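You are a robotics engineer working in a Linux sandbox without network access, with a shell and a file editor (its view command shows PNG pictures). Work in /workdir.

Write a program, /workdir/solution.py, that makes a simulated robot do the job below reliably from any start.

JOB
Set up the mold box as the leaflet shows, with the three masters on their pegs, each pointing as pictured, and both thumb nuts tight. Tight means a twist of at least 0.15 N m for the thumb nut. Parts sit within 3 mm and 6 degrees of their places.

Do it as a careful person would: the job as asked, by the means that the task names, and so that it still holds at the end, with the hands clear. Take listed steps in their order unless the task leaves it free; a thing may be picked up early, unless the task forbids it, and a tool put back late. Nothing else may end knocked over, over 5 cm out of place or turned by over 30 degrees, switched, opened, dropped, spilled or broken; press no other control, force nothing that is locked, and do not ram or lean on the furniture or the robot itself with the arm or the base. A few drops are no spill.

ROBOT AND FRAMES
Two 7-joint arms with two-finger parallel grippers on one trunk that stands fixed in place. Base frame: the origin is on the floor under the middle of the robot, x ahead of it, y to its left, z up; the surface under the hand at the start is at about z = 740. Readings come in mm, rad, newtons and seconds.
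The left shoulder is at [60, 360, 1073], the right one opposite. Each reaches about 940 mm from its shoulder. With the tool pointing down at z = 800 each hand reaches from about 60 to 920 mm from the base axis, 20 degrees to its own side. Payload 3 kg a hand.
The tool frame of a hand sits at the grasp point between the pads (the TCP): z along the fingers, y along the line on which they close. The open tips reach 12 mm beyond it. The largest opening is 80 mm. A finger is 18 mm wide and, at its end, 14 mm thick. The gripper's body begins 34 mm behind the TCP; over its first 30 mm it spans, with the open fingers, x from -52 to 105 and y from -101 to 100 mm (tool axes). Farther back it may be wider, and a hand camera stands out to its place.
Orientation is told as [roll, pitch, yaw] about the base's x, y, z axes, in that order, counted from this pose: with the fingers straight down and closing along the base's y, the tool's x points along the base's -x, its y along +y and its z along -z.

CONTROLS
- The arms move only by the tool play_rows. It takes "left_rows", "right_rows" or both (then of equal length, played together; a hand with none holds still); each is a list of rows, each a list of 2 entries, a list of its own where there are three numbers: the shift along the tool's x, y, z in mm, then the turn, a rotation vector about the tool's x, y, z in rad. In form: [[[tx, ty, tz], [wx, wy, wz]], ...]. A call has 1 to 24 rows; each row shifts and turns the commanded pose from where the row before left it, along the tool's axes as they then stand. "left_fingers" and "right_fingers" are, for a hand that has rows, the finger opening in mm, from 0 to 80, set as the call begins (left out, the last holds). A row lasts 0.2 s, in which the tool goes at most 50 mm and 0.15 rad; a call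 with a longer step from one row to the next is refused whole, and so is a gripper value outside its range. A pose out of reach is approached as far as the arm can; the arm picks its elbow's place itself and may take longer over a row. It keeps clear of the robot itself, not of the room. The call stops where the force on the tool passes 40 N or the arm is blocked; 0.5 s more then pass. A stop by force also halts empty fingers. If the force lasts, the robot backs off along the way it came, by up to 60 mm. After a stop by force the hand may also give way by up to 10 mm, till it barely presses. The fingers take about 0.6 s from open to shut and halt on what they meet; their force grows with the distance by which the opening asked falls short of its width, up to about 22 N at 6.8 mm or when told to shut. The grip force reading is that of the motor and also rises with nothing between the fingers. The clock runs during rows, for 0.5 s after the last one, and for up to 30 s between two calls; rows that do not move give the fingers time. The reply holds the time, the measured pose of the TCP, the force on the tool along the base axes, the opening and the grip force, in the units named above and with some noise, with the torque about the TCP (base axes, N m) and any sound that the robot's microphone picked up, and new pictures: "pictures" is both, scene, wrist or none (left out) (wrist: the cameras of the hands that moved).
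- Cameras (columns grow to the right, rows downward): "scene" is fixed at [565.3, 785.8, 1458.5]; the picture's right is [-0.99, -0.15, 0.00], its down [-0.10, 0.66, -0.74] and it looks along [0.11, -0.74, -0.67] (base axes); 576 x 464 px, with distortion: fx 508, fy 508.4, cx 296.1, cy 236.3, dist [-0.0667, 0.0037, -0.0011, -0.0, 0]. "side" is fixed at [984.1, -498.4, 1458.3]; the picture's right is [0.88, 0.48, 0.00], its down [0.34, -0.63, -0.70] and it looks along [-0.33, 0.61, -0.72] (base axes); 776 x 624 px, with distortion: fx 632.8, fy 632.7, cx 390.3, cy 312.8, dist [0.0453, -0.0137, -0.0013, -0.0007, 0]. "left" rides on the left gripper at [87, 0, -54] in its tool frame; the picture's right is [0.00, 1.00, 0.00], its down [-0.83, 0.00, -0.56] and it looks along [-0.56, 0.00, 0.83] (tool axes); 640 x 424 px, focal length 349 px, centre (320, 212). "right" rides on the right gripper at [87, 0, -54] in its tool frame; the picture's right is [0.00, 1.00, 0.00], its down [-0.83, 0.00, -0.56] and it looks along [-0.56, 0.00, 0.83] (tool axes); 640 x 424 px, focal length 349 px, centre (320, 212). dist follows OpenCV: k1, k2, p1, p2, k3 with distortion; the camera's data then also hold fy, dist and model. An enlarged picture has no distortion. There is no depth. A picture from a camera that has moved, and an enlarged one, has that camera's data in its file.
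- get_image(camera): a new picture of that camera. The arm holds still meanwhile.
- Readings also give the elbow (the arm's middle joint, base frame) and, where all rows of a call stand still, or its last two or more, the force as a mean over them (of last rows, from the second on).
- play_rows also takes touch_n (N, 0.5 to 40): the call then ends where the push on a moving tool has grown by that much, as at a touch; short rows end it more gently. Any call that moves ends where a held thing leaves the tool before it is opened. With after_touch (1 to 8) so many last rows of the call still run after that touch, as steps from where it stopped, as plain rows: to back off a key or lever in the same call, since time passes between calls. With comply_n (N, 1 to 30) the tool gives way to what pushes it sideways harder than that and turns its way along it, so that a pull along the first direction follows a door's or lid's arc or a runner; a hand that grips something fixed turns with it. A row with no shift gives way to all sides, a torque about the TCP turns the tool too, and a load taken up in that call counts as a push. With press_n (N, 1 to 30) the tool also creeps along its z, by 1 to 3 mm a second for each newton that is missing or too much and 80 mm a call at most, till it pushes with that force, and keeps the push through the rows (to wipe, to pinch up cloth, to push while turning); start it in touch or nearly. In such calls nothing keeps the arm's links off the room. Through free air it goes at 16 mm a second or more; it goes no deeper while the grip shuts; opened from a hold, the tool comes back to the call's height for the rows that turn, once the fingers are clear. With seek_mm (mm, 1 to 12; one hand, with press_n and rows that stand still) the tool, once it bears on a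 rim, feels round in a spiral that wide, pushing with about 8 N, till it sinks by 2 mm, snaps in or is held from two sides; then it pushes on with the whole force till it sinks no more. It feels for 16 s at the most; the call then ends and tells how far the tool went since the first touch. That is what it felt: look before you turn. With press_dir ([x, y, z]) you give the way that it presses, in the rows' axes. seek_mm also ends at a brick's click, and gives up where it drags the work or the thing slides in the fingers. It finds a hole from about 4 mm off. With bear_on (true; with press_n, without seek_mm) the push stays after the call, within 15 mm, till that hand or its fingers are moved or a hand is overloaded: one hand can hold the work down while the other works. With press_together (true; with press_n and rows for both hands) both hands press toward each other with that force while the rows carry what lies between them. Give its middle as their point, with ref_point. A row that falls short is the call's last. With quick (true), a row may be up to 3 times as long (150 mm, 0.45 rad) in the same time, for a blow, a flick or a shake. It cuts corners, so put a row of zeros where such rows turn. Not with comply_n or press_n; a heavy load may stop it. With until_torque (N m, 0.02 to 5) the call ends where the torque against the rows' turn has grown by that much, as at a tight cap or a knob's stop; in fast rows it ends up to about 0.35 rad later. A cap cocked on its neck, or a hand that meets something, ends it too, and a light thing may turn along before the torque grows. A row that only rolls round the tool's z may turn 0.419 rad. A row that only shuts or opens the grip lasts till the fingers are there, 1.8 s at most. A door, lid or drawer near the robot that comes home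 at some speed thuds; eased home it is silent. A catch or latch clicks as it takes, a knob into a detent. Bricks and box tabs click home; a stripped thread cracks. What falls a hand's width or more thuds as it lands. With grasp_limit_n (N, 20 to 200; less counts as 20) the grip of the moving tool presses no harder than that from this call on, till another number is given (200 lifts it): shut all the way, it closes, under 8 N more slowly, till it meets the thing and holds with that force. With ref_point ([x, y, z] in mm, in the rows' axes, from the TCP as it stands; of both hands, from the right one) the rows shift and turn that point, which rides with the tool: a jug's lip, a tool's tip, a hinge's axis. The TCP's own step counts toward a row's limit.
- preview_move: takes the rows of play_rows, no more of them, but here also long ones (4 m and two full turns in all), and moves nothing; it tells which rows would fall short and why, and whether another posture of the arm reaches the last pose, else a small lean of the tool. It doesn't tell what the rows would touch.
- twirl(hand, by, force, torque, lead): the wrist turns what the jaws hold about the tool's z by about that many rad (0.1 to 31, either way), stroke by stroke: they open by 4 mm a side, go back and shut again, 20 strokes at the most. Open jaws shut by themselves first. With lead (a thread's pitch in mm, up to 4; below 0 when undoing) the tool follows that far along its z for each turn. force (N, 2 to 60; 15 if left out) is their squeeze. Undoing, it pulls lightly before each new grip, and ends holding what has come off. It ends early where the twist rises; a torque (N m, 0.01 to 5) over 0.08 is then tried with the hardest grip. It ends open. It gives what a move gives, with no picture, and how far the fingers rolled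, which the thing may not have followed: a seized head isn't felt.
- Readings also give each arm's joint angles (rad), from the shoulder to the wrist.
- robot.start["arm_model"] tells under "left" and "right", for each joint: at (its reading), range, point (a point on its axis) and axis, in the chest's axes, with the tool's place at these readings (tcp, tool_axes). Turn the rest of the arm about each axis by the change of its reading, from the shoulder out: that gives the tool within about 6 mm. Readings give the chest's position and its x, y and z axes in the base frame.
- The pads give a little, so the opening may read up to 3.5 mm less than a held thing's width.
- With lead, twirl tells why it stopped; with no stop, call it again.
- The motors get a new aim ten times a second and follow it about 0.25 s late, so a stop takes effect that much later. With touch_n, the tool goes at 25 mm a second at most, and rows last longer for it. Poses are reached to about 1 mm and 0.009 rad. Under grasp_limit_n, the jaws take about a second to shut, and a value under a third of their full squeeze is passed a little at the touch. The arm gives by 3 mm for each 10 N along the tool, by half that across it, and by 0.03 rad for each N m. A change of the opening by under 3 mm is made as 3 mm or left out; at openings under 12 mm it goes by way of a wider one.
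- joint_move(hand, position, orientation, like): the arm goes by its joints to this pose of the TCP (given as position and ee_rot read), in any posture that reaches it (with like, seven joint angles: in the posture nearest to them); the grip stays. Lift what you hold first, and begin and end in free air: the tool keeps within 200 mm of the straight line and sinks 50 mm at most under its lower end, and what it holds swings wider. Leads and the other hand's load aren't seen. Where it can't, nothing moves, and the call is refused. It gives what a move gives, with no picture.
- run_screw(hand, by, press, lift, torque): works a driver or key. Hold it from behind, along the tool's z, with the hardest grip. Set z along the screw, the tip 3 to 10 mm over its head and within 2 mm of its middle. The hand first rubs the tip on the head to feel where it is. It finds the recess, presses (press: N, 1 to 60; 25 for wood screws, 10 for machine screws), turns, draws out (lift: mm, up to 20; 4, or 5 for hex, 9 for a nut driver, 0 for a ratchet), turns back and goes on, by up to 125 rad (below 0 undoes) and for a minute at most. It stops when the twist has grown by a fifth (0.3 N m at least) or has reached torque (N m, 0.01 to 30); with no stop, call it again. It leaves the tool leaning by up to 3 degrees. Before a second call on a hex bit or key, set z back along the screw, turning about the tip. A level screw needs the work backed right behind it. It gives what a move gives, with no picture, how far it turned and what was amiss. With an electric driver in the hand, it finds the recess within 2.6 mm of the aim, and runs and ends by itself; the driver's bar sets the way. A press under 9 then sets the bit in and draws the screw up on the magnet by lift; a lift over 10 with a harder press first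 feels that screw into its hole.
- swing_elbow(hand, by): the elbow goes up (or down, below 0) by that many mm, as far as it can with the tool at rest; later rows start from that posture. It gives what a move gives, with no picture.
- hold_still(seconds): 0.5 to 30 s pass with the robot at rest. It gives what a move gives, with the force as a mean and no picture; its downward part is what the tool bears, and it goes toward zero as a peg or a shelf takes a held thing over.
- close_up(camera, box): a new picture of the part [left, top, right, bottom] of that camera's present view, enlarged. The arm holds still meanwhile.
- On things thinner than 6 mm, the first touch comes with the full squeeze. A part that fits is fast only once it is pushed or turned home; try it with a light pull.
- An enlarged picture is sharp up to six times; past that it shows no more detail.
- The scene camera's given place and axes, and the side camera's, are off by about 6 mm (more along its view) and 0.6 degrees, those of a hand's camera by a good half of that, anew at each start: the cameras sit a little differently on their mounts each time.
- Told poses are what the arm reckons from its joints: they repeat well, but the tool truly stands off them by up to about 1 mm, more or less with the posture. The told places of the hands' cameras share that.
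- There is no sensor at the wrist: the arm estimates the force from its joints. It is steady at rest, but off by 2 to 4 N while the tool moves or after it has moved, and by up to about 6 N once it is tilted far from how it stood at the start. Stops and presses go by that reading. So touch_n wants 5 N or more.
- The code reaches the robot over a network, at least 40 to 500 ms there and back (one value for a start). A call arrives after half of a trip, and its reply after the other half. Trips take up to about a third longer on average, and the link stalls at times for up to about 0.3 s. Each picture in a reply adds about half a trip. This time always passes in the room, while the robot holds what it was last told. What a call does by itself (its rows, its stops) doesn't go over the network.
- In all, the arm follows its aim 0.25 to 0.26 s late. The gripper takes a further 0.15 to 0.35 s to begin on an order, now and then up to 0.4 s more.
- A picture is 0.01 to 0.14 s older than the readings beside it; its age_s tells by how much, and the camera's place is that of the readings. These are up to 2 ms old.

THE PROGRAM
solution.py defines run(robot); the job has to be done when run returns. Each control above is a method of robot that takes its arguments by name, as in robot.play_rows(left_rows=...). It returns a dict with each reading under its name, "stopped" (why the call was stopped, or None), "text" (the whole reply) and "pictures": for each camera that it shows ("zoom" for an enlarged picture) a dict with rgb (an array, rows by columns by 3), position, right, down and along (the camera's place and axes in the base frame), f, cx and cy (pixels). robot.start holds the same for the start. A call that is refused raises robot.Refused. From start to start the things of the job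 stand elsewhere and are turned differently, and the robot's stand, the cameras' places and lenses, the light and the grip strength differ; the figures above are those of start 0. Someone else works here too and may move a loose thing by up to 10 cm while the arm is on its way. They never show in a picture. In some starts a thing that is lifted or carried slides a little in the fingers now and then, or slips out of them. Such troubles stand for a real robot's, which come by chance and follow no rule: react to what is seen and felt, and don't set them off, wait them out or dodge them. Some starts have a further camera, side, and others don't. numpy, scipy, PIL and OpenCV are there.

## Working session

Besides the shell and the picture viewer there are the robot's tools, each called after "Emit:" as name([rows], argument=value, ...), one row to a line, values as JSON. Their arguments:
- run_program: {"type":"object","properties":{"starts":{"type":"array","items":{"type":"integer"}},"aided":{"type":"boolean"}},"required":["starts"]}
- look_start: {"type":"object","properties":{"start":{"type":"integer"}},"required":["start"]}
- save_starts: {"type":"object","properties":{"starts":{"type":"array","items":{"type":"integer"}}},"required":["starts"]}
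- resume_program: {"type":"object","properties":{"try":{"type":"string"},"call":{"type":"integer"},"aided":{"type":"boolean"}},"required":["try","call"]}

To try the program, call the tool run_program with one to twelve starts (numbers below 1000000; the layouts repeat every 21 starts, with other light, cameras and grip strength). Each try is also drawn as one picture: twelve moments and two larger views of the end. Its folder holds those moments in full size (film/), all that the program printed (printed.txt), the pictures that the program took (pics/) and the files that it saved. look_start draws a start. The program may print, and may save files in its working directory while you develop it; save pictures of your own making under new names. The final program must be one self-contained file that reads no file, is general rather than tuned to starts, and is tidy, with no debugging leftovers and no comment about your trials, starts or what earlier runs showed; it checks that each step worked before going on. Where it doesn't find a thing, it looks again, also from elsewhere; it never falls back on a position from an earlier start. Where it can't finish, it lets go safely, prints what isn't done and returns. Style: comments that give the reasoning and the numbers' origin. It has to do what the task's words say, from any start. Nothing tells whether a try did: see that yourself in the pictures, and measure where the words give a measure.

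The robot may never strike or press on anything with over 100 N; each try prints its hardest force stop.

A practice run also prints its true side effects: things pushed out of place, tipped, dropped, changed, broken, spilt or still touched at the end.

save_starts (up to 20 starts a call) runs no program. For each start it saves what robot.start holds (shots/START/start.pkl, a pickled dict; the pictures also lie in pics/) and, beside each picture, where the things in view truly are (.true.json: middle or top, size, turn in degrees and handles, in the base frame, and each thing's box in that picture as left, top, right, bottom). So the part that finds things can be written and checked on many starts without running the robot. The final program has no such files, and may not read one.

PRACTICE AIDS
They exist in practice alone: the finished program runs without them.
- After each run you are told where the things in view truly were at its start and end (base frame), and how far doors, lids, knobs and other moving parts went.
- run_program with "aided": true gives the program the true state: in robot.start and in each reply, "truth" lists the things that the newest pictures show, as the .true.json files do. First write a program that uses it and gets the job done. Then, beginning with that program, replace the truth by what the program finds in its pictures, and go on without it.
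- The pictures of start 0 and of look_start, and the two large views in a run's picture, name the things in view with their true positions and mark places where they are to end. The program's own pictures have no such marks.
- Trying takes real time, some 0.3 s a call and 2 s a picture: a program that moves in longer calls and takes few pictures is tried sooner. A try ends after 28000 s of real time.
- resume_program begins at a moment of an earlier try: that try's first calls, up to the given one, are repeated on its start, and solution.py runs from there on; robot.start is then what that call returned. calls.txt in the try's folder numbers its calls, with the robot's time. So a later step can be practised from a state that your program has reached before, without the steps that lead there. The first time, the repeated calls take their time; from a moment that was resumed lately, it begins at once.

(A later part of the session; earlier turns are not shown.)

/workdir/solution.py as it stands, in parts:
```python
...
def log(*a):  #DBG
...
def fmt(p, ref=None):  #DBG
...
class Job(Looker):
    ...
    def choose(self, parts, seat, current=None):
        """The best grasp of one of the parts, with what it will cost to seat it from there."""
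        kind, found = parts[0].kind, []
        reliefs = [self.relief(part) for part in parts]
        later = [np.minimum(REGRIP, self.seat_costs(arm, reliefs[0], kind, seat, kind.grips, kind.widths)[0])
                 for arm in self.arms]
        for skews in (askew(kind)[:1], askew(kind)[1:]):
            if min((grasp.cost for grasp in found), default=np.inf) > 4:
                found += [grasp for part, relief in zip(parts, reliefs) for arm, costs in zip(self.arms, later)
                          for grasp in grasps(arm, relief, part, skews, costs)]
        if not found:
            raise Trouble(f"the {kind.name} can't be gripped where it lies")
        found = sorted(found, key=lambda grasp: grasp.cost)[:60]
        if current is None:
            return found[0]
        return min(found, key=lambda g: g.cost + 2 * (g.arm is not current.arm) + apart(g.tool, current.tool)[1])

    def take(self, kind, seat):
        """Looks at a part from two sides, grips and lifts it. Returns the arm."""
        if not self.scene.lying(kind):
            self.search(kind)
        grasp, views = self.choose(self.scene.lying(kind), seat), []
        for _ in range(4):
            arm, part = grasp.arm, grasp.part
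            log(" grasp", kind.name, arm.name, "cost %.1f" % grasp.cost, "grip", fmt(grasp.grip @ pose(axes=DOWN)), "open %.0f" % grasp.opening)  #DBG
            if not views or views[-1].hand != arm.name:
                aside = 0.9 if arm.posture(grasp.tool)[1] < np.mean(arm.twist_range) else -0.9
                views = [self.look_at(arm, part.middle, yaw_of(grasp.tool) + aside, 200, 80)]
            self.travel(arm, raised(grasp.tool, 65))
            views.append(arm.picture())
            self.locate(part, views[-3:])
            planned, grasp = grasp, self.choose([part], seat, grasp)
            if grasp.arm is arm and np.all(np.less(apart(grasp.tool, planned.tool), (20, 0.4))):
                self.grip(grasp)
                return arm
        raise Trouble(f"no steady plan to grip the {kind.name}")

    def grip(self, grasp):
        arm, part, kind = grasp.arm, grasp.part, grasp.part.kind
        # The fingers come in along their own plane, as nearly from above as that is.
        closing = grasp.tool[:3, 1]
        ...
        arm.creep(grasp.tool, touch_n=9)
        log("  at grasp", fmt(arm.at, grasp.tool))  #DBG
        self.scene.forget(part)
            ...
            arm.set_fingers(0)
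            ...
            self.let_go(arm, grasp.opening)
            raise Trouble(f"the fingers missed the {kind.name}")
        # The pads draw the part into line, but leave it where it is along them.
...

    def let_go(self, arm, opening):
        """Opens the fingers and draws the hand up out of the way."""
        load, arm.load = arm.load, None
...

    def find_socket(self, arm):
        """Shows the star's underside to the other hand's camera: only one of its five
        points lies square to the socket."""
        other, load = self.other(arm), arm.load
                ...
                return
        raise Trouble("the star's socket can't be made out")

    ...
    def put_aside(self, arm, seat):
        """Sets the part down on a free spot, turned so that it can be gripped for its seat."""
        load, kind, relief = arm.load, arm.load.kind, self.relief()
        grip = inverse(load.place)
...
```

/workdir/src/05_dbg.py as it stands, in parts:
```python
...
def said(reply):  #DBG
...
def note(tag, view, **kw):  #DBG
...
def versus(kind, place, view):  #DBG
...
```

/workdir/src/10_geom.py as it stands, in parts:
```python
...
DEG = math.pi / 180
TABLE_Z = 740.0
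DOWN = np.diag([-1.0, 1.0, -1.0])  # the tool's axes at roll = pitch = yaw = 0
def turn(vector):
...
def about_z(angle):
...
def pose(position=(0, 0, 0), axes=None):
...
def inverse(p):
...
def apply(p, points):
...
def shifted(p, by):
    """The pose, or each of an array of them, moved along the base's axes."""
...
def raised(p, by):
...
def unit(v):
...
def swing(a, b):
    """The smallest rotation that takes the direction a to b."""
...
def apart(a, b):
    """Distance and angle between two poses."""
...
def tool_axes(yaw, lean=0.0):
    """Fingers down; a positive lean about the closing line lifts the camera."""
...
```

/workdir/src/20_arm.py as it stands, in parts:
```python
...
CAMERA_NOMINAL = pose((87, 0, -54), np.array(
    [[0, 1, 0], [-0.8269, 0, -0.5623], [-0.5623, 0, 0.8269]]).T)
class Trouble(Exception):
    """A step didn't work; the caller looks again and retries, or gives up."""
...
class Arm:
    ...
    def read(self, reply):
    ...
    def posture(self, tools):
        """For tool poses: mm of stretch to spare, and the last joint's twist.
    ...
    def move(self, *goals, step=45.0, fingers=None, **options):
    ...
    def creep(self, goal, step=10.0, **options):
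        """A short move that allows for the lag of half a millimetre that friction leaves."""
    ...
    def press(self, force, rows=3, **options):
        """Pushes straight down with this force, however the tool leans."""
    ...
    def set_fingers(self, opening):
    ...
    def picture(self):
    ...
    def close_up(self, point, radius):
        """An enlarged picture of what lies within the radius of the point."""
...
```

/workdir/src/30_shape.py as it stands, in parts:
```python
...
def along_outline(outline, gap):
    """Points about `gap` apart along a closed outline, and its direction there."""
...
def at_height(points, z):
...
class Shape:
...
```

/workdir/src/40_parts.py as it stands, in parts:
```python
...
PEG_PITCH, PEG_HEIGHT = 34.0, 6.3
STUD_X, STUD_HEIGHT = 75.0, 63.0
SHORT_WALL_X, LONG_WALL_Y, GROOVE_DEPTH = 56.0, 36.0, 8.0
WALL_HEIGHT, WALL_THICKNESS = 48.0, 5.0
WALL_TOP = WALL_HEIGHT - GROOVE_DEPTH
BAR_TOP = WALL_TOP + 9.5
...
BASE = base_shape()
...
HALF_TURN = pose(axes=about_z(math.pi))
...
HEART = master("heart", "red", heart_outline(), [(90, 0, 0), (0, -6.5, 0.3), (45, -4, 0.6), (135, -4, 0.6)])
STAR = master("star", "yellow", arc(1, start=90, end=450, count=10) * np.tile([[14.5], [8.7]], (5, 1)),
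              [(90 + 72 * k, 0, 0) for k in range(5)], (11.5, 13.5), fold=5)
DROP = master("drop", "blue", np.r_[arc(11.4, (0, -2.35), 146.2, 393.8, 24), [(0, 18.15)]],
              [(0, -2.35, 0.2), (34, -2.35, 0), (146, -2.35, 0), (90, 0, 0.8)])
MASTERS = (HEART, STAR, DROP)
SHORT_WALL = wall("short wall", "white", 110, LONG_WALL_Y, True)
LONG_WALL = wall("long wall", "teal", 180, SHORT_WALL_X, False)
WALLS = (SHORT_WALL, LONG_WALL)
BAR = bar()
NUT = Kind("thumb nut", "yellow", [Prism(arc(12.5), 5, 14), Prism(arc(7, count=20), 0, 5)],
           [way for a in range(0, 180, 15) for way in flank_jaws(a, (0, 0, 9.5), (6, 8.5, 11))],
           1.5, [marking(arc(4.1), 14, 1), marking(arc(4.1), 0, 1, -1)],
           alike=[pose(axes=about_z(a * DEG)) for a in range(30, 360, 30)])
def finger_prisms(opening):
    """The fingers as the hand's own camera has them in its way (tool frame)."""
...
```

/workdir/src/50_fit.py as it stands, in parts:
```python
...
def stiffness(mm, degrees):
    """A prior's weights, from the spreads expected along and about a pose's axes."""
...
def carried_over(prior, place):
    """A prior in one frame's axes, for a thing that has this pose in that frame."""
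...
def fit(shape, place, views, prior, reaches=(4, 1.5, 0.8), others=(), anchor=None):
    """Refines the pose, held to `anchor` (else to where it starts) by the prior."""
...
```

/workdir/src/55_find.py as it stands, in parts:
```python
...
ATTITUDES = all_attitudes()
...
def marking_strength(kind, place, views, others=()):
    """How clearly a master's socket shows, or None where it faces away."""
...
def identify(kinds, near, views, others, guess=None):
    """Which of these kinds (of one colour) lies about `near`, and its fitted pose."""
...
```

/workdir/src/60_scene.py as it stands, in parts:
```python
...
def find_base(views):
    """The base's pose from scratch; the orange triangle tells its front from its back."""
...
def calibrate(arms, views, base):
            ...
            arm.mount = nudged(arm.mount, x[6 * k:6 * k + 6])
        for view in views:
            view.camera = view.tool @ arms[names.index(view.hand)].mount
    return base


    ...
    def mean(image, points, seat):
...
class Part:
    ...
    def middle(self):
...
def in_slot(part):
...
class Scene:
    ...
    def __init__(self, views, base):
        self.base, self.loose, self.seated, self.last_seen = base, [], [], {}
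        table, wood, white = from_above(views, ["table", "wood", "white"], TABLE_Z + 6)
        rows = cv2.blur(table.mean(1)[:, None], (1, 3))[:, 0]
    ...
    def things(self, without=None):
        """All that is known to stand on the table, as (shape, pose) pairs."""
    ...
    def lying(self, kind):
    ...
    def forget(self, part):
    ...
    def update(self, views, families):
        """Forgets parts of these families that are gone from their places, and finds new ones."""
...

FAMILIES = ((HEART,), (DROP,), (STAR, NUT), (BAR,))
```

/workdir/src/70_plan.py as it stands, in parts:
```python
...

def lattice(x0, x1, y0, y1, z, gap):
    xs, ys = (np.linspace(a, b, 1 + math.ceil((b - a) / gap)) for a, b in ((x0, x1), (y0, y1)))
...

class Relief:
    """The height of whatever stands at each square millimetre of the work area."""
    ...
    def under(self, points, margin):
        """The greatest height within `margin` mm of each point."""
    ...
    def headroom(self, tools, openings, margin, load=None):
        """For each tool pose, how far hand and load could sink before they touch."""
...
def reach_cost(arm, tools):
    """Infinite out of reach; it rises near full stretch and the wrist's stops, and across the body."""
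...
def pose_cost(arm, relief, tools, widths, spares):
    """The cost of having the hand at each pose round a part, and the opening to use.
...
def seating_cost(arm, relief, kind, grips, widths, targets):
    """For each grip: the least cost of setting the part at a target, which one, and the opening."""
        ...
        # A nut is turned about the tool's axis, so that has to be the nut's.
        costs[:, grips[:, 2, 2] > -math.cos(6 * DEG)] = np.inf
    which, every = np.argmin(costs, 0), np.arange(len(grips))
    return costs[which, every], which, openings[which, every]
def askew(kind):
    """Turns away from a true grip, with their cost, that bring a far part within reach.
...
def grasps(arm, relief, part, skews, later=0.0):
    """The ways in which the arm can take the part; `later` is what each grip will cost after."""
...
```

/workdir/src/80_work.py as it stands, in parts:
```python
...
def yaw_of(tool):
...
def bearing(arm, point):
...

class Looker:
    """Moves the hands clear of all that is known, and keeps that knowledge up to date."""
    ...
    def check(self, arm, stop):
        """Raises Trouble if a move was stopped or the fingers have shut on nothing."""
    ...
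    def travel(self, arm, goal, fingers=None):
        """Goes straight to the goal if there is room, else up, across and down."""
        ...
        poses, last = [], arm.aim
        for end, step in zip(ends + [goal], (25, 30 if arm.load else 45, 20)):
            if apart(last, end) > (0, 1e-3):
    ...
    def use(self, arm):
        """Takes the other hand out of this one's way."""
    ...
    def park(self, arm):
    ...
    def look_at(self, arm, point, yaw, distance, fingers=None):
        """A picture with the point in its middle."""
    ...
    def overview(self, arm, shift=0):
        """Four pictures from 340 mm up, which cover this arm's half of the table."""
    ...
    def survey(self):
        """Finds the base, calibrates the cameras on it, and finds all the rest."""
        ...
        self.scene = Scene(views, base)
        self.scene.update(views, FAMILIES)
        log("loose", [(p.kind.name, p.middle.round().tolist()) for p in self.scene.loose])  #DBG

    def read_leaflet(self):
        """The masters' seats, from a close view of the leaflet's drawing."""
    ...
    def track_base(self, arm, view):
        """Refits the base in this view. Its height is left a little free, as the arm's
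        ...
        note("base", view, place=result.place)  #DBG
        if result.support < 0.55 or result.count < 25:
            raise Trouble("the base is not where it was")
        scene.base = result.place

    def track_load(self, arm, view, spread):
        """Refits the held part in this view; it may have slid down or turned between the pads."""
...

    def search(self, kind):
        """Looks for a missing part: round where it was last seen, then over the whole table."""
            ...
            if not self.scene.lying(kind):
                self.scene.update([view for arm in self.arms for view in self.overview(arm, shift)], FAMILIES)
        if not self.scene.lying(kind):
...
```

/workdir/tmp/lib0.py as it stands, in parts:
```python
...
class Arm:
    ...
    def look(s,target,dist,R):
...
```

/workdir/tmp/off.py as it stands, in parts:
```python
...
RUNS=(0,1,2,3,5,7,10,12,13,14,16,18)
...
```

```bash
cd /workdir; export OMP_NUM_THREADS=1 OPENBLAS_NUM_THREADS=1; python - <<'E'
p='src/70_plan.py'; s=open(p).read()
old=s[s.index("def lattice("):s.index("class Relief:")]
new='''# The hand as boxes in the tool's frame, from the brief and from the other hand's pictures:
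# ranges of x, |y| and z, and 1 where y counts from half the opening.
HAND_BOXES = np.array([
    (-9, 9, 0, 14.2, -13, 12, 1), (-10, 10, 7, 20, -21, -13, 1), (-10.5, 10.5, 11, 26, -33, -21, 1),  # finger
    (-20, 20, 0, 101, -65, -33, 0), (-30, 30, 0, 101, -100, -65, 0),  # body
    (-52, -28, 0, 17, -80, -45, 0),  # plug
    (74, 110, 0, 15, -80, -47, 0), (30, 74, 0, 8, -80, -68, 0),  # camera and its stalk
    (-55, 55, 0, 55, -135, -100, 0), (-90, 90, 0, 90, -200, -135, 0)], np.float32)  # wrist


def hand_points():
    """Points on the boxes' fronts for shut fingers, and the side to which opening moves each."""
    points, sides = [], []
    for x0, x1, y0, y1, _, z, finger in HAND_BOXES:
        gap = 4 if z > 0 else 6 if z > -50 else 15 if z > -90 else 30
        xs, ys = (np.linspace(a, b, 1 + math.ceil((b - a) / gap)) for a, b in ((x0, x1), (y0, y1)))
        for side in (1, -1):
            points += [(x, side * y, z) for x in xs for y in ys]
            sides += [side * finger] * (len(xs) * len(ys))
    return np.array(points, np.float32), np.array(sides, np.float32)


HAND, HAND_SIDES = hand_points()


def hand_at(tool, opening):
    return apply(tool, HAND + np.outer(HAND_SIDES, (0, opening / 2, 0)))


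def hand_gap(tools, openings, points):
    """For each tool pose, how near its hand comes to any of the points."""
    tools = np.reshape(tools, (-1, 4, 4)).astype(np.float32)
    x, y, z = np.moveaxis((points.astype(np.float32) - tools[:, None, :3, 3]) @ tools[:, :3, :3], -1, 0)
    gaps = []
    for x0, x1, y0, y1, z0, z1, finger in HAND_BOXES:
        out = np.abs(y) - finger * np.reshape(openings, (-1, 1)).astype(np.float32) / 2
        gaps.append(np.max([x0 - x, x - x1, y0 - out, out - y1, z0 - z, z - z1], 0).min(1))
    return np.min(gaps, 0)


'''
s=s.replace(old,new)
s=s.replace('''        costs[:, grips[:, 2, 2] > -math.cos(6 * DEG)] = np.inf
''','''        # The hand sinks less than the nut does, so the grip must also be a deep one.
        costs[:, (grips[:, 2, 2] > -math.cos(5 * DEG)) | (grips[:, 2, 3] > 19)] = np.inf
''')
s+='''def shared_grips(kind, grip, width, costs, count):
    """Of the kind's grips with finite costs, the cheapest that a second hand can take
    while a first has this one: their indices, and their costs with the room counted in."""
    first = [hand_at(grip @ pose((0, 0, -back)), width + spare) for back, spare in ((0, 0), (0, 12), (20, 12))]
    obstacles, found = np.concatenate(first + [kind.points[::2]]), []
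    order = np.argsort(costs)[:np.sum(np.isfinite(costs))]
    for some in np.array_split(order, 1 + len(order) // 60):
        gaps = hand_gap(kind.grips[some], kind.widths[some], first[0]) if len(some) else []
        for k, gap in zip(some, gaps):
            if gap > 2.5:
                coming = np.array([kind.grips[k] @ pose((0, 0, -back)) for back in (0, 20, 45)])
                gap = min(gap, hand_gap(coming, kind.widths[k] + 14, obstacles).min())
                found += [(costs[k] + 6 / gap, k)] * (gap > 2.5)
        if len(found) >= count:
            break
    return sorted(found)[:count]


def meeting(giver, taker, relief, kind, grips):
    """The cost and pose of the best way to hold the part in the air between the two hands,
    each of which comes from its own side and not from below."""
    places = np.tile(np.eye(4), (len(ATTITUDES), 1, 1))
    places[:, :3, :3], places[:, :3, 3] = ATTITUDES, (560, 0, 930) - ATTITUDES @ kind.middle
    costs = 0
    for arm, grip in zip((giver, taker), grips):
        tools = places @ grip
        ahead, outward, up = tools[:, 0, 2], arm.side * tools[:, 1, 2], tools[:, 2, 2]
        costs = costs + reach_cost(arm, tools) + 2 * outward + 3 * up + 2 * np.maximum(0, -ahead)
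        costs[(up > 0.15) | (outward > 0.3)] = np.inf
    for k in np.argsort(costs)[:20]:
        if relief.headroom(places[k] @ np.array(grips), 60, 10, None).min() > 10:
            return costs[k], places[k]
    return np.inf, None


def dragged(base, stud, way, length):
    """The base's poses, 4 mm apart, as the stud at this x is pulled along a line.

    It swings in behind the stud: friction acts as on a mass with a radius of gyration of 65 mm."""
    poses = []
    for _ in range(round(length / 4)):
        lever = stud * base[:3, 0]
        point = base[:3, 3] + lever + 4 * way
        axes = about_z(4 * np.cross(lever, way)[2] / (65 ** 2 + stud ** 2)) @ base[:3, :3]
        base = pose(point - stud * axes[:, 0], axes)
        poses.append(base)
    return np.array(poses)


'''
open(p,'w').write(s)

p='src/80_work.py'; s=open(p).read()
old=s[s.index("    def track_load("):s.index("    def search(")]
new='''    def find_base_again(self, arm):
        """Finds a base that has been moved; it is taken to have turned by less than a quarter."""
        old = self.scene.base
        views = [self.look_at(arm, old[:3, 3], bearing(arm, old[:3, 3]) + off, 380) for off in (-0.9, 0, 0.9)]
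        new = find_base(views)
        self.scene.base = min((new, new @ HALF_TURN), key=lambda place: apart(place, old)[1])
        log("  base again", fmt(self.scene.base, old))  #DBG
        for view in views:
            self.track_base(arm, view)

    def track_load(self, arm, view, fresh=False):
        """Refits the held part in this view.

        One camera hardly tells nearer from higher. But a part just gripped is still at its
        old height, and later it can only slide down and swing between the pads.
        """
        load, others = arm.load, self.scene.things()
        # A frame at the TCP with y along the closing line and z as nearly down as can be.
        plumb = pose(axes=turn((0, math.atan2(-view.tool[2, 0], -view.tool[2, 2]), 0)))

        def refit(start, mm, degrees, reaches):
            prior = carried_over(stiffness(mm, degrees), inverse(plumb) @ start)
            return fit(load.kind, view.tool @ start, [view], prior, reaches, others)

        if fresh:
            result = refit(load.place, (1.2, 0.7, 0.4), (2, 2, 5), (2.5, 1.2, 0.7))
        else:
            result = refit(load.place, (0.2, 0.3, 1), (0.7, 1.5, 0.7), (2, 1, 0.7))
        if result.score < 0.9:
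            if fresh:
                slips = [pose((x, 0, 0), about_z(a * DEG)) for x in (0, -4, 4) for a in (0, -14, 14)]
            else:
                slips = [pose((0, 0, z), turn((0, a * DEG, 0))) for z in (0, 3, 7) for a in range(-40, 41, 8)]
            wider = max((refit(plumb @ slip @ inverse(plumb) @ load.place, (1.5, 0.7, 2), (3, 5, 5), (4, 2, 1, 0.7))
                         for slip in slips), key=lambda result: result.score)
            log("  wider %.2f -> %.2f" % (result.score, wider.score))  #DBG
            result = wider if wider.score > result.score + 0.12 else result
        place = inverse(view.tool) @ result.place
        log("  load", view.number, "%.2f %.2f/%d" % (result.support, result.detail, result.count), fmt(place, load.place), "w", arm.opening, versus(load.kind, result.place, view))  #DBG
        note("load", view, kind=load.kind.name, place=result.place)  #DBG
        if result.support < 0.55:
            raise Trouble(f"the {load.kind.name} isn't in the fingers as it should be")
        load.place = place

    def locate(self, part, views):
        """Refits a loose part in close views."""
        kind = part.kind
        result = identify([kind], part.middle, views, self.scene.things(part), part.place)[1]
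        log("  locate", kind.name, [v.number for v in views], "%.2f %.2f/%d" % (result.support, result.detail, result.count), fmt(result.place), versus(kind, result.place, views[-1]))  #DBG
        for v in views: note("locate", v, kind=kind.name, place=result.place)  #DBG
        if result.support < 0.65:
            self.scene.forget(part)
            raise Trouble(f"the {kind.name} is not where it was")
        # The star's socket is taken to be where it was before.
        part.place = min((result.place @ t for t in kind.looks[:max(1, len(kind.looks) // 2)]),
                         key=lambda place: apart(place, part.place)[1])

'''
s=s.replace(old,new)
s=s.replace("(25, 30 if arm.load else 45, 20)","(20, 20 if arm.load else 45, 20)")
s=s.replace('''            raise Trouble("the base is not where it was")
''','''            scene.base_lost = True
            raise Trouble("the base is not where it was")
''')
s=s.replace('''        for view in views:
            self.track_base(arm, view)
''','''        for view in views:
            self.track_base(arm, view)
        self.scene.base_lost = False
''')
s=s.replace('''        if result.support < 0.55 or result.count < 25:''','''        if result.support < 0.6 or result.count < 25:''')
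s=s.replace("self.scene.update(views, FAMILIES)\n        log(\"loose\"","self.scene.update(views, FAMILIES[:4])\n        log(\"loose\"")
s=s.replace('''[(p.kind.name, p.middle.round().tolist()) for p in self.scene.loose])''','''[p.kind.name[:7] for p in self.scene.loose])''')
s=s.replace('''for view in self.overview(arm, shift)], FAMILIES)''','''for view in self.overview(arm, shift)], family)''')
open(p,'w').write(s)
p='src/60_scene.py'; s=open(p).read()
s=s.replace("FAMILIES = ((HEART,), (DROP,), (STAR, NUT), (BAR,))","FAMILIES = ((HEART,), (DROP,), (STAR, NUT), (BAR,), (SHORT_WALL,), (LONG_WALL,))")
s=s.replace('''        self.base, self.loose, self.seated, self.last_seen = base, [], [], {}
''','''        self.base, self.base_lost, self.loose, self.seated, self.last_seen = base, False, [], [], {}
''')
open(p,'w').write(s)
E
cat > src/85_job.py <<'E'
# ---------------------------------------------------------------------------
# Taking, passing and setting down parts
# ---------------------------------------------------------------------------

REGRIP = 8.0  # the cost of a grip that has to be changed before the part can be seated


class Handler(Looker):
    """Gets a part into a hand in a grip with which that hand can seat it."""

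    def seat_costs(self, arm, relief, kind, seat, grips=None, widths=None):
        if grips is None:
            grips, widths = kind.grips, kind.widths
        return seating_cost(arm, relief, kind, grips, widths, [self.scene.base @ seat @ t for t in kind.alike])

    def choose(self, parts, seat, current=None):
        """The best grasp of one of the parts, with what it will cost to seat it from there."""
        kind, found = parts[0].kind, []
        reliefs = [self.relief(part) for part in parts]
        # Of the grips that need changing, those from the part's top or underside are easiest to pass on.
        changed = REGRIP + 2 * (kind not in WALLS) * (1 - np.abs(kind.grips[:, 2, 2]))
        later = [np.minimum(changed, self.seat_costs(arm, reliefs[0], kind, seat)[0]) for arm in self.arms]
        for skews in (askew(kind)[:1], askew(kind)[1:]):
            if min((grasp.cost for grasp in found), default=np.inf) > 4:
                found += [grasp for part, relief in zip(parts, reliefs) for arm, costs in zip(self.arms, later)
                          for grasp in grasps(arm, relief, part, skews, costs)]
        if not found:
            self.scene.forget(parts[0])
            raise Trouble(f"the {kind.name} can't be gripped where it lies")
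        found = sorted(found, key=lambda grasp: grasp.cost)[:60]
        if current is None:
            return found[0]
        return min(found, key=lambda g: g.cost + 2 * (g.arm is not current.arm) + apart(g.tool, current.tool)[1])

    def take(self, parts, seat):
        """Looks at one of the parts from two sides, grips and lifts it. Returns the arm."""
        grasp, views = self.choose(parts, seat), []
        for _ in range(4):
            arm, part = grasp.arm, grasp.part
            log(" grasp", part.kind.name, arm.name, "cost %.1f" % grasp.cost, "grip", fmt(grasp.grip @ pose(axes=DOWN)), "open %.0f" % grasp.opening)  #DBG
            if not views or views[-1].hand != arm.name:
                aside = 0.9 if arm.posture(grasp.tool)[1] < np.mean(arm.twist_range) else -0.9
                views = [self.look_at(arm, part.middle, yaw_of(grasp.tool) + aside, 200, 80)]
            self.travel(arm, raised(grasp.tool, 65))
            views.append(arm.picture())
            self.locate(part, views[-3:])
            planned, grasp = grasp, self.choose([part], seat, grasp)
            if grasp.arm is arm and np.all(np.less(apart(grasp.tool, planned.tool), (20, 0.4))):
                self.grip(grasp)
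                return arm
        raise Trouble(f"no steady plan to grip the {parts[0].kind.name}")

    def grip(self, grasp):
        arm, part, kind = grasp.arm, grasp.part, grasp.part.kind
        # The fingers come in along their own plane, as nearly from above as that is.
        closing = grasp.tool[:3, 1]
        near = shifted(grasp.tool, 18 * unit((0, 0, 1) - closing[2] * closing))
        self.check(arm, arm.move(raised(near, 45), fingers=grasp.opening) or arm.move(near, step=15))
        arm.creep(grasp.tool, touch_n=9)
        log("  at grasp", fmt(arm.at, grasp.tool))  #DBG
        self.scene.forget(part)
        try:
            if apart(arm.at, grasp.tool)[0] > 3.5:
                raise Trouble(f"the fingers met something on their way to the {kind.name}")
            self.shut(arm, kind, grasp.tool @ inverse(grasp.grip), grasp.width)
        except Trouble:
            self.let_go(arm, grasp.opening)
            raise
        rise = 62 if in_slot(part) else 25
        self.check(arm, arm.move(raised(arm.aim, 8), step=4) or arm.move(raised(arm.aim, rise - 8), step=12))

    def shut(self, arm, kind, place, width):
        """Closes the fingers on the part at this pose, and checks its width and its look."""
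        arm.set_fingers(0)
        # The pads give: the opening reads up to 3.5 mm less than the width.
        if arm.opening < 2 or not -5 < arm.opening - width < 4:
            raise Trouble(f"the fingers missed the {kind.name}")
        # They draw the part to the middle, but leave it where it is along them.
        place = inverse(arm.at) @ place
        x, y, z = apply(place, kind.points).T
        y = y[(np.abs(x) < 10) & (z > -7) & (z < 14)]
        place[1, 3] -= (y.min() + y.max()) / 2 if len(y) else 0
        arm.load = Part(kind, place)
        self.track_load(arm, arm.picture(), fresh=True)

    def let_go(self, arm, opening):
        """Opens the fingers and draws the hand up out of the way."""
        arm.load = None
        arm.set_fingers(opening)
        self.check(arm, arm.move(raised(arm.aim, 15), step=5) or arm.move(raised(arm.aim, 45), step=20))

    def find_socket(self, arm):
        """Shows the star's underside to the other hand's camera: only one of its five
        points lies square to the socket."""
        other, load = self.other(arm), arm.load
        point = np.array([560, 30 * arm.side, 940])
        camera = pose(axes=tool_axes(arm.side * math.pi / 2, -60 * DEG)) @ CAMERA_NOMINAL
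        looker = shifted(camera, point - 260 * camera[:3, 2] - camera[:3, 3]) @ inverse(CAMERA_NOMINAL)
        for slope in (25, 10):
            facing = np.array([0, -arm.side * math.cos(slope * DEG), -math.sin(slope * DEG)])
            tools = np.array([pose(point, swing((0, 0, -1), facing) @ about_z(spin)) @ inverse(load.place)
                              for spin in np.arange(0, 360, 15) * DEG])
            self.travel(arm, tools[np.argmin(reach_cost(arm, tools) + 5 * tools[:, 2, 2])])
            self.travel(other, looker)
            view, fingers = other.close_up(point, 35), fingers_of(arm)
            result = fit(STAR, arm.at @ load.place, [view], stiffness(3, 3), (5, 2.5, 1.2, 0.7), fingers)
            scores = [marking_strength(STAR, result.place @ t, [view], fingers) or 0 for t in STAR.looks[:5]]
            log("  socket", view.number, "%.2f" % result.support, fmt(result.place, arm.at @ load.place), np.round(scores, 2))  #DBG
            note("socket", view, kind="star", place=result.place @ STAR.looks[np.argmax(scores)])  #DBG
            self.park(other)
            if result.support > 0.5 and sorted(scores)[-2] < 0.85 * max(scores) - 0.02:
                load.place = load.place @ STAR.looks[np.argmax(scores)]
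                return
        raise Trouble("the star's socket can't be made out")

    def free_spots(self, relief, radius):
        """Bare places on the table, well back from its edge; those handy for both arms come first."""
        spots = at_height(np.mgrid[self.scene.table_edge + 70:800:20, -450:500:20].reshape(2, -1).T, TABLE_Z)
        spots = spots[relief.under(spots, round(radius) + 28) == TABLE_Z]
        distances = np.linalg.norm(spots - (self.scene.base[:3, 3] + (620, -50, TABLE_Z)) / 2, axis=1)
        order = np.argsort(distances)[:60]
        return spots[order], distances[order] / 100

    def put_aside(self, arm, seat, reserved=()):
        """Sets the part down on a free spot, turned so that it can be gripped for its seat.
        Returns whether this grip allows that."""
        kind, grip, relief = arm.load.kind, inverse(arm.load.place), self.relief()
        spots, costs = self.free_spots(Relief(self.scene.things() + list(reserved)), kind.radius)
        if kind in WALLS or not len(spots):
            return False  # a wall would fall over
        yaws, foot = np.arange(0, 360, 20) * DEG, kind.corners[:, 2].min()
        places = np.array([pose(spot - (0, 0, foot), about_z(yaw)) for spot in spots for yaw in yaws])
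        again = np.full(len(places), 2 * REGRIP)
        for second in self.arms:
            later = kind.costs + self.seat_costs(second, relief, kind, seat)[0]
            for k in np.argsort(later)[:12]:
                again = np.minimum(again, later[k] + reach_cost(second, places @ kind.grips[k]))
        costs, options = np.repeat(costs, len(yaws)) + again, []
        # A part tipped by up to 30 degrees falls flat when it is let go.
        for tip in (0, -15, 15, -30, 30):
            tipped = pose(axes=turn(tip * DEG * grip[:3, 1]))
            tipped[2, 3] = foot - apply(tipped, kind.corners)[:, 2].min()
            tools = places @ tipped @ grip
            now, openings = pose_cost(arm, relief, raised(tools, 1.5), np.full(len(tools), arm.opening), (14,))
            k = np.argmin(costs + now)
            options.append((costs[k] + now[k] + abs(tip) / 8, tools[k], openings[k], places[k]))
        cost, tool, opening, place = min(options, key=lambda option: option[0])
        log(" aside", kind.name, "cost %.1f" % cost, fmt(place))  #DBG
        if np.isfinite(cost):
            self.set_down(arm, tool, opening, 15)
            self.scene.loose.append(Part(kind, place))
        return np.isfinite(cost)

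    def set_down(self, arm, tool, opening, doubt):
        """Lowers the hand by touch from `doubt` mm over this pose, and lets go."""
        self.travel(arm, raised(tool, doubt))
        stop = arm.creep(raised(tool, -3), touch_n=6)
        self.check(arm, stop if apart(arm.at, tool)[0] > doubt + 3 else None)
        self.let_go(arm, opening)

    def put_back(self, arm):
        """Lays down a part however it is held, to be looked for afresh."""
        kind = arm.load.kind
        spots = self.free_spots(self.relief(), kind.radius)[0]
        tools = np.array([pose(spot + (0, 0, 15), tool_axes(bearing(arm, spot))) for spot in spots])
        costs = pose_cost(arm, self.relief(), tools, np.full(len(tools), arm.opening), (20,))[0]
        if not np.isfinite(costs).any():
            raise Trouble(f"there is no room to lay the {kind.name} down")
        tool = tools[np.argmax(np.isfinite(costs))]
        self.set_down(arm, tool, arm.opening + 20, 20 + 2 * kind.radius)
        self.scene.last_seen[kind] = tool[:3, 3]

    def hand_over(self, giver, seat):
        """Passes the part to the other hand, which turns it over or stands it up. Returns that arm."""
        taker, kind, relief = self.other(giver), giver.load.kind, self.relief()
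        grip = inverse(giver.load.place)
        # The taker seats it, or else holds it from its top so that it can be set down or passed back.
        costs = np.minimum(self.seat_costs(taker, relief, kind, seat)[0],
                           np.where(kind.grips[:, 2, 2] < -0.7, REGRIP, np.inf)) + kind.costs
        final = self.seat_costs(giver, relief, kind, seat)[0] + kind.costs
        options = []
        for cost, k in shared_grips(kind, grip, giver.opening + 1, costs, 12):
            if kind in WALLS and cost > REGRIP:
                cost += min(shared_grips(kind, kind.grips[k], kind.widths[k], final, 1), default=[20])[0]
            extra, place = meeting(giver, taker, relief, kind, (grip, kind.grips[k]))
            options.append((cost + extra, k, place))
        cost, k, place = min(options, key=lambda option: option[0], default=(np.inf, None, None))
        if not np.isfinite(cost):
            raise Trouble(f"the {kind.name} can't be passed from this grip")
        log(" hand over", kind.name, "cost %.1f" % cost, fmt(kind.grips[k] @ pose(axes=DOWN)), (place @ grip)[:3, 2].round(2), (place @ kind.grips[k])[:3, 2].round(2))  #DBG
        self.travel(giver, place @ grip)
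        self.track_load(giver, giver.picture())
        place = giver.at @ giver.load.place
        try:
            self.travel(taker, place @ kind.grips[k] @ pose((0, 0, -130)), kind.widths[k] + 14)
            self.check(taker, taker.move(place @ kind.grips[k] @ pose((0, 0, -40)), step=15))
            # The two arms' reckonings differ by a millimetre or two.
            view = taker.picture()
            result = fit(kind, place, [view], stiffness(1.5, 1), (3, 1.5, 0.8), fingers_of(giver))
            log("  offered", view.number, "%.2f" % result.support, fmt(result.place, place))  #DBG
            note("offer", view, kind=kind.name, place=result.place)  #DBG
            place = result.place if result.support > 0.6 else place
            self.check(taker, taker.creep(place @ kind.grips[k], touch_n=10))
            taker.set_fingers(0)
            log("  taken", taker.opening, kind.widths[k], fmt(taker.at, place @ kind.grips[k]), taker.force)  #DBG
            if taker.opening < 2 or not -5 < taker.opening - kind.widths[k] < 4:
                raise Trouble(f"the {taker.name} hand missed the {kind.name}")
        except Trouble:
            self.withdraw(taker, kind.widths[k] + 14)
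            raise
        self.withdraw(giver, giver.opening + 13)
        self.shut(taker, kind, place, kind.widths[k])
        return taker

    def withdraw(self, arm, opening):
        """Opens the fingers, backs straight out and leaves the middle to the other hand."""
        arm.load = None
        arm.set_fingers(opening)
        arm.move(arm.aim @ pose((0, 0, -30)), step=6)
        arm.move(arm.aim @ pose((0, 0, -100)), step=20)
        self.park(arm)


E
cat > src/88_job.py <<'E'
# ---------------------------------------------------------------------------
# The job
# ---------------------------------------------------------------------------

# How far above its seat a part first meets what guides it.
ENTRY = {SHORT_WALL: GROOVE_DEPTH, LONG_WALL: WALL_HEIGHT, BAR: STUD_HEIGHT - WALL_TOP,
         NUT: STUD_HEIGHT - BAR_TOP, **{kind: PEG_HEIGHT for kind in MASTERS}}
QUARTER_TURN = pose(axes=about_z(math.pi / 2))
# After the masters, the leaflet has these in pairs: each seat and its opposite.
PAIRS = ((SHORT_WALL, pose((SHORT_WALL_X, 0, -GROOVE_DEPTH)) @ QUARTER_TURN),
         (LONG_WALL, pose((0, LONG_WALL_Y, -GROOVE_DEPTH))),
         (BAR, pose((STUD_X, 0, WALL_TOP)) @ QUARTER_TURN),
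         (NUT, pose((STUD_X, 0, BAR_TOP))))
TWIST = 0.3  # N m: twice what is asked, as the wrist's reading is only good to about 0.1


class Job(Handler):
    def reach_to_spare(self, bases):
        """For poses of the base, the least stretch (mm) left over at any seat, for an upright
        hand. Walls come from the rack, which the left arm serves; either arm does the rest."""
        spare = []
        for kind, seat in PAIRS:
            for target in (seat, HALF_TURN @ seat):
                offsets, height = ((-20, 20), 46) if kind in WALLS else ((0,), 14)
                tools = [bases @ target @ pose((x, 0, height), DOWN) for x in offsets]
                spare.append(np.max([arm.posture(tool)[0] for tool in tools
                                     for arm in self.arms[:1 if kind in WALLS else 2]], 0))
        return np.min(spare, 0)

    def plan_drag(self):
        """The shortest pull on a stud that brings all seats within reach, or that comes nearest to it."""
        scene, options = self.scene, []
        fixed, loose = Relief(scene.things()[1:4]), self.relief()
        rim = at_height(along_outline(BASE.prisms[0].outline, 8)[0], 0)
        for stud in (-STUD_X, STUD_X):
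            # The stud's top has to stay clear of the palm, 33 mm behind the TCP.
            point = apply(scene.base, (stud, 0, STUD_HEIGHT - 24))
            for arm in self.arms:
                tools = np.array([pose(point, tool_axes(bearing(arm, point) + yaw * DEG, lean * DEG))
                                  for yaw in (0, -20, 20) for lean in range(0, -37, -6)])
                costs = reach_cost(arm, tools) + 10 * (1 + tools[:, 2, 2]) + np.repeat([0, 0.3, 0.3], 7)
                costs[Relief(scene.things()[1:]).headroom(tools, 30, 6) < 8] = np.inf
                for angle in np.arange(90, 271, 10) * DEG if np.isfinite(costs.min()) else ():
                    way = about_z(angle)[:, 0]
                    bases = dragged(scene.base, stud, way, 160)
                    rims = rim @ bases[:, :3, :3].transpose(0, 2, 1) + bases[:, None, :3, 3]
                    free = np.cumprod((fixed.under(rims, 3).max(1) == TABLE_Z)
                                      & (rims[..., 0].min(1) > scene.table_edge + 30))
                    moved, turned = np.transpose([apart(base, scene.base) for base in bases])
                    score = (5 * np.maximum(0, 26 - self.reach_to_spare(bases)) + moved + 80 * turned
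                             + 3 * costs.min() + np.where(free, 0, np.inf))
                    k = np.argmin(score)
                    options.append((score[k], arm, tools[np.argmin(costs)], 4 * (k + 1) * way, bases[:k + 1]))
        best = min(options, key=lambda option: option[0], default=[np.inf])
        if not np.isfinite(best[0]):
            raise Trouble("the base can't be drawn within reach")
        return best[1:]

    def draw_base_near(self):
        """A nut can only be turned by an upright hand, so a base that stands too far off is
        pulled closer by a stud, once the parts in its way have been moved."""
        scene = self.scene
        arm, tool, pull, bases = self.plan_drag()
        swept = [(BASE, base) for base in bases[::-4]]
        log(" drag", arm.name, fmt(tool @ pose(axes=DOWN)), pull.round(), fmt(bases[-1], scene.base), self.reach_to_spare(np.array([scene.base, bases[-1]])))  #DBG
        for part in list(scene.loose):
            if Relief(swept).under(apply(part.place, part.kind.points), 10).max() > TABLE_Z and not in_slot(part):
                holder = self.take([part], np.eye(4))
                if not self.put_aside(holder, np.eye(4), swept):
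                    raise Trouble(f"the {part.kind.name} can't be put out of the base's way")
        self.use(arm)
        self.travel(arm, raised(tool, 55), 30)
        before = scene.base
        self.track_base(arm, arm.picture())
        self.check(arm, arm.move(scene.base @ inverse(before) @ tool, touch_n=10))
        arm.set_fingers(0)
        log("  stud", arm.opening)  #DBG
        start = arm.at
        if 2 < arm.opening < 8:
            # It slides at about 5 N; 20 N would mean that it has met something.
            arm.move(shifted(arm.aim, pull), touch_n=20)
        self.let_go(arm, 30)
        scene.base = bases[min(len(bases) - 1, int(np.linalg.norm((arm.at - start)[:2, 3]) / 4))]
        self.find_base_again(arm)

    def steps(self, drawn):
        """The leaflet's order. The star comes first of the masters, as its grip may need the
        most room; of a pair, the farther comes first."""
        steps = [(kind, drawn[kind]) for kind in (STAR, HEART, DROP)]
        for kind, seat in PAIRS:
            steps += sorted([(kind, seat), (kind, HALF_TURN @ seat)],
                            key=lambda step: -(self.scene.base @ step[1])[0, 3])
        return steps

    def plan_seating(self, arm, seat):
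        """The pose on the base in which this grip can seat the part and the opening to let go, or None."""
        kind = arm.load.kind
        costs, which, openings = self.seat_costs(arm, self.relief(), kind, seat, inverse(arm.load.place)[None],
                                                 np.array([arm.opening + 0.7]))
        return (seat @ kind.alike[which[0]], openings[0]) if np.isfinite(costs[0]) else None

    def insert(self, arm, seat, opening):
        """Lines the part up over its seat by sight, then lowers it by touch."""
        load, kind, scene = arm.load, arm.load.kind, self.scene

        def tool(height):
            return raised(scene.base @ seat @ inverse(load.place), height)

        self.travel(arm, tool(ENTRY[kind] + 22))
        for height in (10, 3):
            view = arm.picture()
            self.track_load(arm, view)
            self.track_base(arm, view)
            if not self.plan_seating(arm, seat):
                return False
            self.check(arm, arm.creep(tool(ENTRY[kind] + height)))
        log("  hover", fmt(arm.at @ load.place, raised(scene.base @ seat, ENTRY[kind] + 3)))  #DBG
        arm.creep(tool(-3), touch_n=7)
        log("  down", fmt(arm.at @ load.place, scene.base @ seat), arm.force)  #DBG
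        if kind is not NUT and arm.at[2, 3] > tool(1.5)[2, 3]:
            arm.press(12, seek_mm=4)
            log("  sought", fmt(arm.at @ load.place, scene.base @ seat), arm.force)  #DBG
        self.check(arm, None)
        # On a nut's thread, 7 mm are left; any other part that stands 3 mm proud is not in.
        if arm.at[2, 3] > tool(10.5 if kind is NUT else 3.5)[2, 3]:
            self.check(arm, arm.move(tool(ENTRY[kind] + 22), step=6))
            raise Trouble(f"the {kind.name} doesn't go in")
        tight = kind is not NUT or self.tighten(arm)
        self.let_go(arm, opening)
        self.confirm(arm, kind, seat)
        return tight

    def tighten(self, arm):
        """Runs the nut down its 1 mm thread, a minute at a time, till it takes the twist."""
        arm.load = None
        for _ in range(8):
            arm.read(self.robot.twirl(hand=arm.name, by=31, force=20, torque=TWIST, lead=1.0))
            arm.aim = arm.at.copy()
            log("  twirl", fmt(arm.at), arm.opening, arm.torque, said(arm.reply))  #DBG
            if arm.reply["stopped"]:
                return "torque asked" in arm.reply["stopped"]
        return False

    def confirm(self, arm, kind, seat):
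        """Checks in a picture that the part sits in its seat; if not, it counts as loose again."""
        scene, view = self.scene, arm.picture()
        others = scene.things()
        scene.seated.append((kind, seat))
        self.track_base(arm, view)
        result = fit(kind, scene.base @ seat, [view], stiffness(1, 2), (3, 1.5, 0.8), others)
        log("  confirm", kind.name, view.number, "%.2f %.2f/%d" % (result.support, result.detail, result.count), fmt(result.place, scene.base @ seat), versus(kind, scene.base @ seat, view))  #DBG
        note("confirm", view, kind=kind.name, place=result.place)  #DBG
        distance, angle = apart(result.place, scene.base @ seat)
        if result.support < 0.55 or distance > 2.5 or angle > 6 * DEG:
            scene.seated.pop()
            scene.loose.append(Part(kind, result.place))
            raise Trouble(f"the {kind.name} is not in its seat")

    def fit_part(self, kind, seat):
        """Fetches a part of this kind and changes the grip on it till it can be seated."""
        arm = next((arm for arm in self.arms if arm.load), None)
        if self.scene.base_lost:
            self.find_base_again(arm or self.arms[0])
        for _ in range(6):
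            if arm is None:
                if not self.scene.lying(kind):
                    self.search(kind)
                arm = self.take(self.scene.lying(kind), seat)
            if kind is STAR and arm.load.place[2, 2] < -0.5:
                self.find_socket(arm)
            plan = self.plan_seating(arm, seat)
            if plan and self.insert(arm, *plan):
                return
            arm = None if self.put_aside(arm, seat) else self.hand_over(arm, seat)
        raise Trouble(f"no grip was found that seats the {kind.name}")

    def persist(self, action, *arguments):
        """Tries again after trouble; from the second time on, a held part is first laid down."""
        for attempt in range(7):
            try:
                for arm in self.arms:
                    if arm.load and attempt > 1 and attempt % 2 == 0:
                        self.put_back(arm)
                return action(*arguments)
            except Trouble as trouble:
                log("TROUBLE", trouble)  #DBG
                print(f"Trying again: {trouble}")
                last = trouble
        raise last

    def work(self):
        self.survey()
        drawn = self.read_leaflet()
        log("drawn", {k.name: fmt(s) for k, s in drawn.items()})  #DBG
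        for _ in range(3):
            if self.reach_to_spare(self.scene.base) < 14:
                self.persist(self.draw_base_near)
        for kind, seat in self.steps(drawn):
            log("STEP", kind.name, fmt(seat))  #DBG
            self.persist(self.fit_part, kind, seat)
        for arm in self.arms:
            self.park(arm)


def run(robot):
    job = Job(robot)
    try:
        job.work()
        log("DONE")  #DBG
    except Trouble as trouble:
        log("GAVE UP", trouble)  #DBG
        print("Not done:", trouble)
    except Exception: log("CRASH", traceback.format_exc())  #DBG
E
python - <<'E'
p='/workdir/src/80_work.py'; s=open(p).read()
s=s.replace('''class Looker:''','''def fingers_of(arm):
    return [(Shape(finger_prisms(arm.opening), 30), arm.at)]


class Looker:''')
open(p,'w').write(s)
p='/workdir/src/70_plan.py'; s=open(p).read()
s=s.replace("found += [(costs[k] + 6 / gap, k)] * (gap > 2.5)","if gap > 2.5:\n                    found.append((costs[k] + 6 / gap, k))")
open(p,'w').write(s)
E
cat > tmp/t16.py <<'E'
__name__='x'
exec(open('/workdir/tmp/t10.py').read())
import os; os.chdir('/tmp')
J=Job.__new__(Job); J.arms=arms
for s in RUNS:
    J.scene=S=scene(s); sp=J.reach_to_spare(S.base); out=f'{s} spare {sp:.0f}'
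    if sp<14:
        t0=time.time(); arm,tool,pull,bases=J.plan_drag(); out+=f' {arm.name} {fmt(tool@pose(axes=DOWN))} {pull.round()} {fmt(bases[-1],S.base)} {J.reach_to_spare(bases[-1]):.0f} {time.time()-t0:.1f}s'
    print(out)
J.scene=S=scene(1); R=J.relief()
for kind,seat,up in ((NUT,PAIRS[3][1],(0,0,-1)),(HEART,pose((-34,0,0))@HALF_TURN,(0,0,-1)),(DROP,pose((34,0,0)),(0,0,-1)),(STAR,np.eye(4),(0,0,-1)),(BAR,PAIRS[2][1],(0,0,-1)),(BAR,PAIRS[2][1],(0,1,0)),(SHORT_WALL,PAIRS[0][1],(0,1,0)),(LONG_WALL,PAIRS[1][1],(0,1,0))):
  for y in (300,-100):
    P=pose((560,y-0,0),about_z(.4)@swing(up,(0,0,1))); P[2,3]=TABLE_Z-apply(P,kind.corners)[:,2].min(); P[:2,3]=(500,y)
    S.loose=[Part(kind,P)]; t0=time.time()
    try: g=J.choose(S.loose,seat)
    except Trouble as e: print(kind.name,e); continue
    S.loose=[]; giver=g.arm; taker=J.other(giver); grip=g.grip; R=J.relief()
    costs=np.minimum(J.seat_costs(taker,R,kind,seat)[0],np.where(kind.grips[:,2,2]<-.7,REGRIP,np.inf))+kind.costs
    o=[(c+meeting(giver,taker,R,kind,(grip,kind.grips[k]))[0],c,k) for c,k in shared_grips(kind,grip,g.width,costs,12)]
    if not o: print(kind.name,'none',fmt(grip@pose(axes=DOWN))); continue
    c,c0,k=min(o); pl=meeting(giver,taker,R,kind,(grip,kind.grips[k]))[1]
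    print(kind.name,giver.name,f'{g.cost:.1f}',fmt(grip@pose(axes=DOWN)),'->',len(o),f'{c:.1f} {c0:.1f}',fmt(kind.grips[k]@pose(axes=DOWN)),None if pl is None else ((pl@grip)[:3,2].round(1),(pl@kind.grips[k])[:3,2].round(1)),f'{time.time()-t0:.1f}s')
E
python tmp/t16.py
```

```text
import 2.617969512939453 {'heart': 1440, 'star': 1200, 'drop': 1440, 'short wall': 1824, 'long wall': 2100, 'clamp bar': 2388, 'thumb nut': 4320} 706
0 spare 25
1 spare 127
2 spare 67
3 spare 81
5 spare -33 left (850.1 79.5 795.0 | -4.1 -23.8 -19.2) [-116.    0.    0.] (-3.4 -56.3 -0.0 | -0.0 0.0 -48.4) 26 0.7s
7 spare 33
10 spare 167
12 spare 77
13 spare -69 left (712.9 29.8 795.0 | 0.0 0.0 -26.8) [-98.  17.   0.] (99.9 -2.6 -0.0 | -0.0 -0.0 -1.3) 26 1.1s
14 spare 296
16 spare 169
18 spare 5 right (772.8 -56.0 795.0 | 1.2 -5.9 23.1) [-38. -22.   0.] (-6.7 19.9 0.0 | -0.0 0.0 -18.7) 27 1.1s
thumb nut left 9.0 (0.0 0.0 1.0 | 127.3 127.3 0.0) -> 12 -1.4 2.4 (0.0 0.0 15.5 | 0.0 0.0 -0.0) (array([-0.1, -1. , -0.1]), array([0.1, 1. , 0.1])) 13.2s
thumb nut right 9.0 (0.0 0.0 1.0 | 127.3 -127.3 0.0) -> 12 -2.2 1.7 (0.0 0.0 15.5 | 0.0 0.0 -0.0) (array([0. , 1. , 0.1]), array([-0. , -1. , -0.1])) 14.0s
heart left 8.0 (-0.0 -0.9 0.0 | 180.0 -0.0 0.0) -> 12 -0.7 4.3 (0.0 -11.8 17.1 | 23.5 -23.5 87.8) (array([ 0.3, -0.9, -0.3]), array([ 0. ,  1. , -0.1])) 2.7s
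heart right 8.0 (-0.0 -0.9 0.0 | 0.0 180.0 0.0) -> 12 -0.5 4.4 (0.0 -12.7 16.5 | 28.2 28.2 -86.8) (array([ 0.2,  1. , -0.1]), array([-0. , -0.9, -0.5])) 3.7s
drop none (0.0 -2.3 0.0 | 84.5 158.9 0.0)
drop none (0.0 -2.3 0.0 | 84.5 158.9 0.0)
star none (0.0 1.4 -3.5 | 180.0 -0.0 0.0)
star none (0.0 1.4 -3.5 | 0.0 180.0 0.0)
clamp bar left 9.0 (0.0 0.0 -4.2 | 180.0 -0.0 0.0) -> 12 -1.6 2.9 (-29.4 0.0 11.1 | -0.0 -12.0 -0.0) (array([-0.1, -1. , -0.1]), array([ 0.1,  1. , -0.1])) 2.7s
clamp bar right 9.0 (0.0 0.0 -4.2 | 0.0 180.0 0.0) -> 12 -2.1 2.1 (-27.3 -0.0 11.2 | 0.0 6.0 -0.0) (array([0. , 1. , 0.1]), array([-0. , -1. , -0.2])) 3.3s
clamp bar left 10.0 (-28.0 9.0 4.8 | 0.0 127.3 127.3) -> 12 -3.5 3.2 (17.2 -0.0 10.4 | 0.0 30.0 -0.0) (array([ 0.3, -0.8, -0.5]), array([ 0.3,  0.6, -0.8])) 3.1s
clamp bar right 10.0 (-28.0 9.0 4.8 | -90.0 -0.0 -0.0) -> 12 -4.2 2.4 (16.6 -0.0 10.7 | 37.4 -0.0 176.1) (array([ 0.1,  0.6, -0.8]), array([ 0. , -0.8, -0.6])) 3.1s
short wall left 9.0 (0.0 10.5 24.0 | 0.0 127.3 127.3) -> 12 -3.8 3.1 (-32.9 -0.0 41.8 | -0.0 -36.0 -0.0) (array([ 0. , -0.5, -0.8]), array([ 0.1,  0.8, -0.5])) 0.6s
short wall right 9.0 (0.0 10.5 24.0 | -90.0 -0.0 -0.0) -> 12 -4.2 2.5 (32.9 0.0 41.8 | 55.6 -0.0 171.2) (array([-0.1,  0.5, -0.8]), array([-0. , -0.8, -0.5])) 0.6s
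long wall left 9.0 (0.0 10.5 24.0 | 0.0 127.3 127.3) -> 12 -3.9 2.6 (-42.7 0.0 47.8 | -0.0 -18.0 -0.0) (array([ 0. , -0.5, -0.8]), array([-0.2,  0.8, -0.5])) 0.6s
long wall right 9.0 (0.0 10.5 24.0 | -90.0 -0.0 -0.0) -> 12 -3.7 2.6 (42.7 -0.0 47.8 | 28.2 -0.0 177.8) (array([-0.1,  0.5, -0.9]), array([ 0.2, -0.8, -0.5])) 0.8s
```

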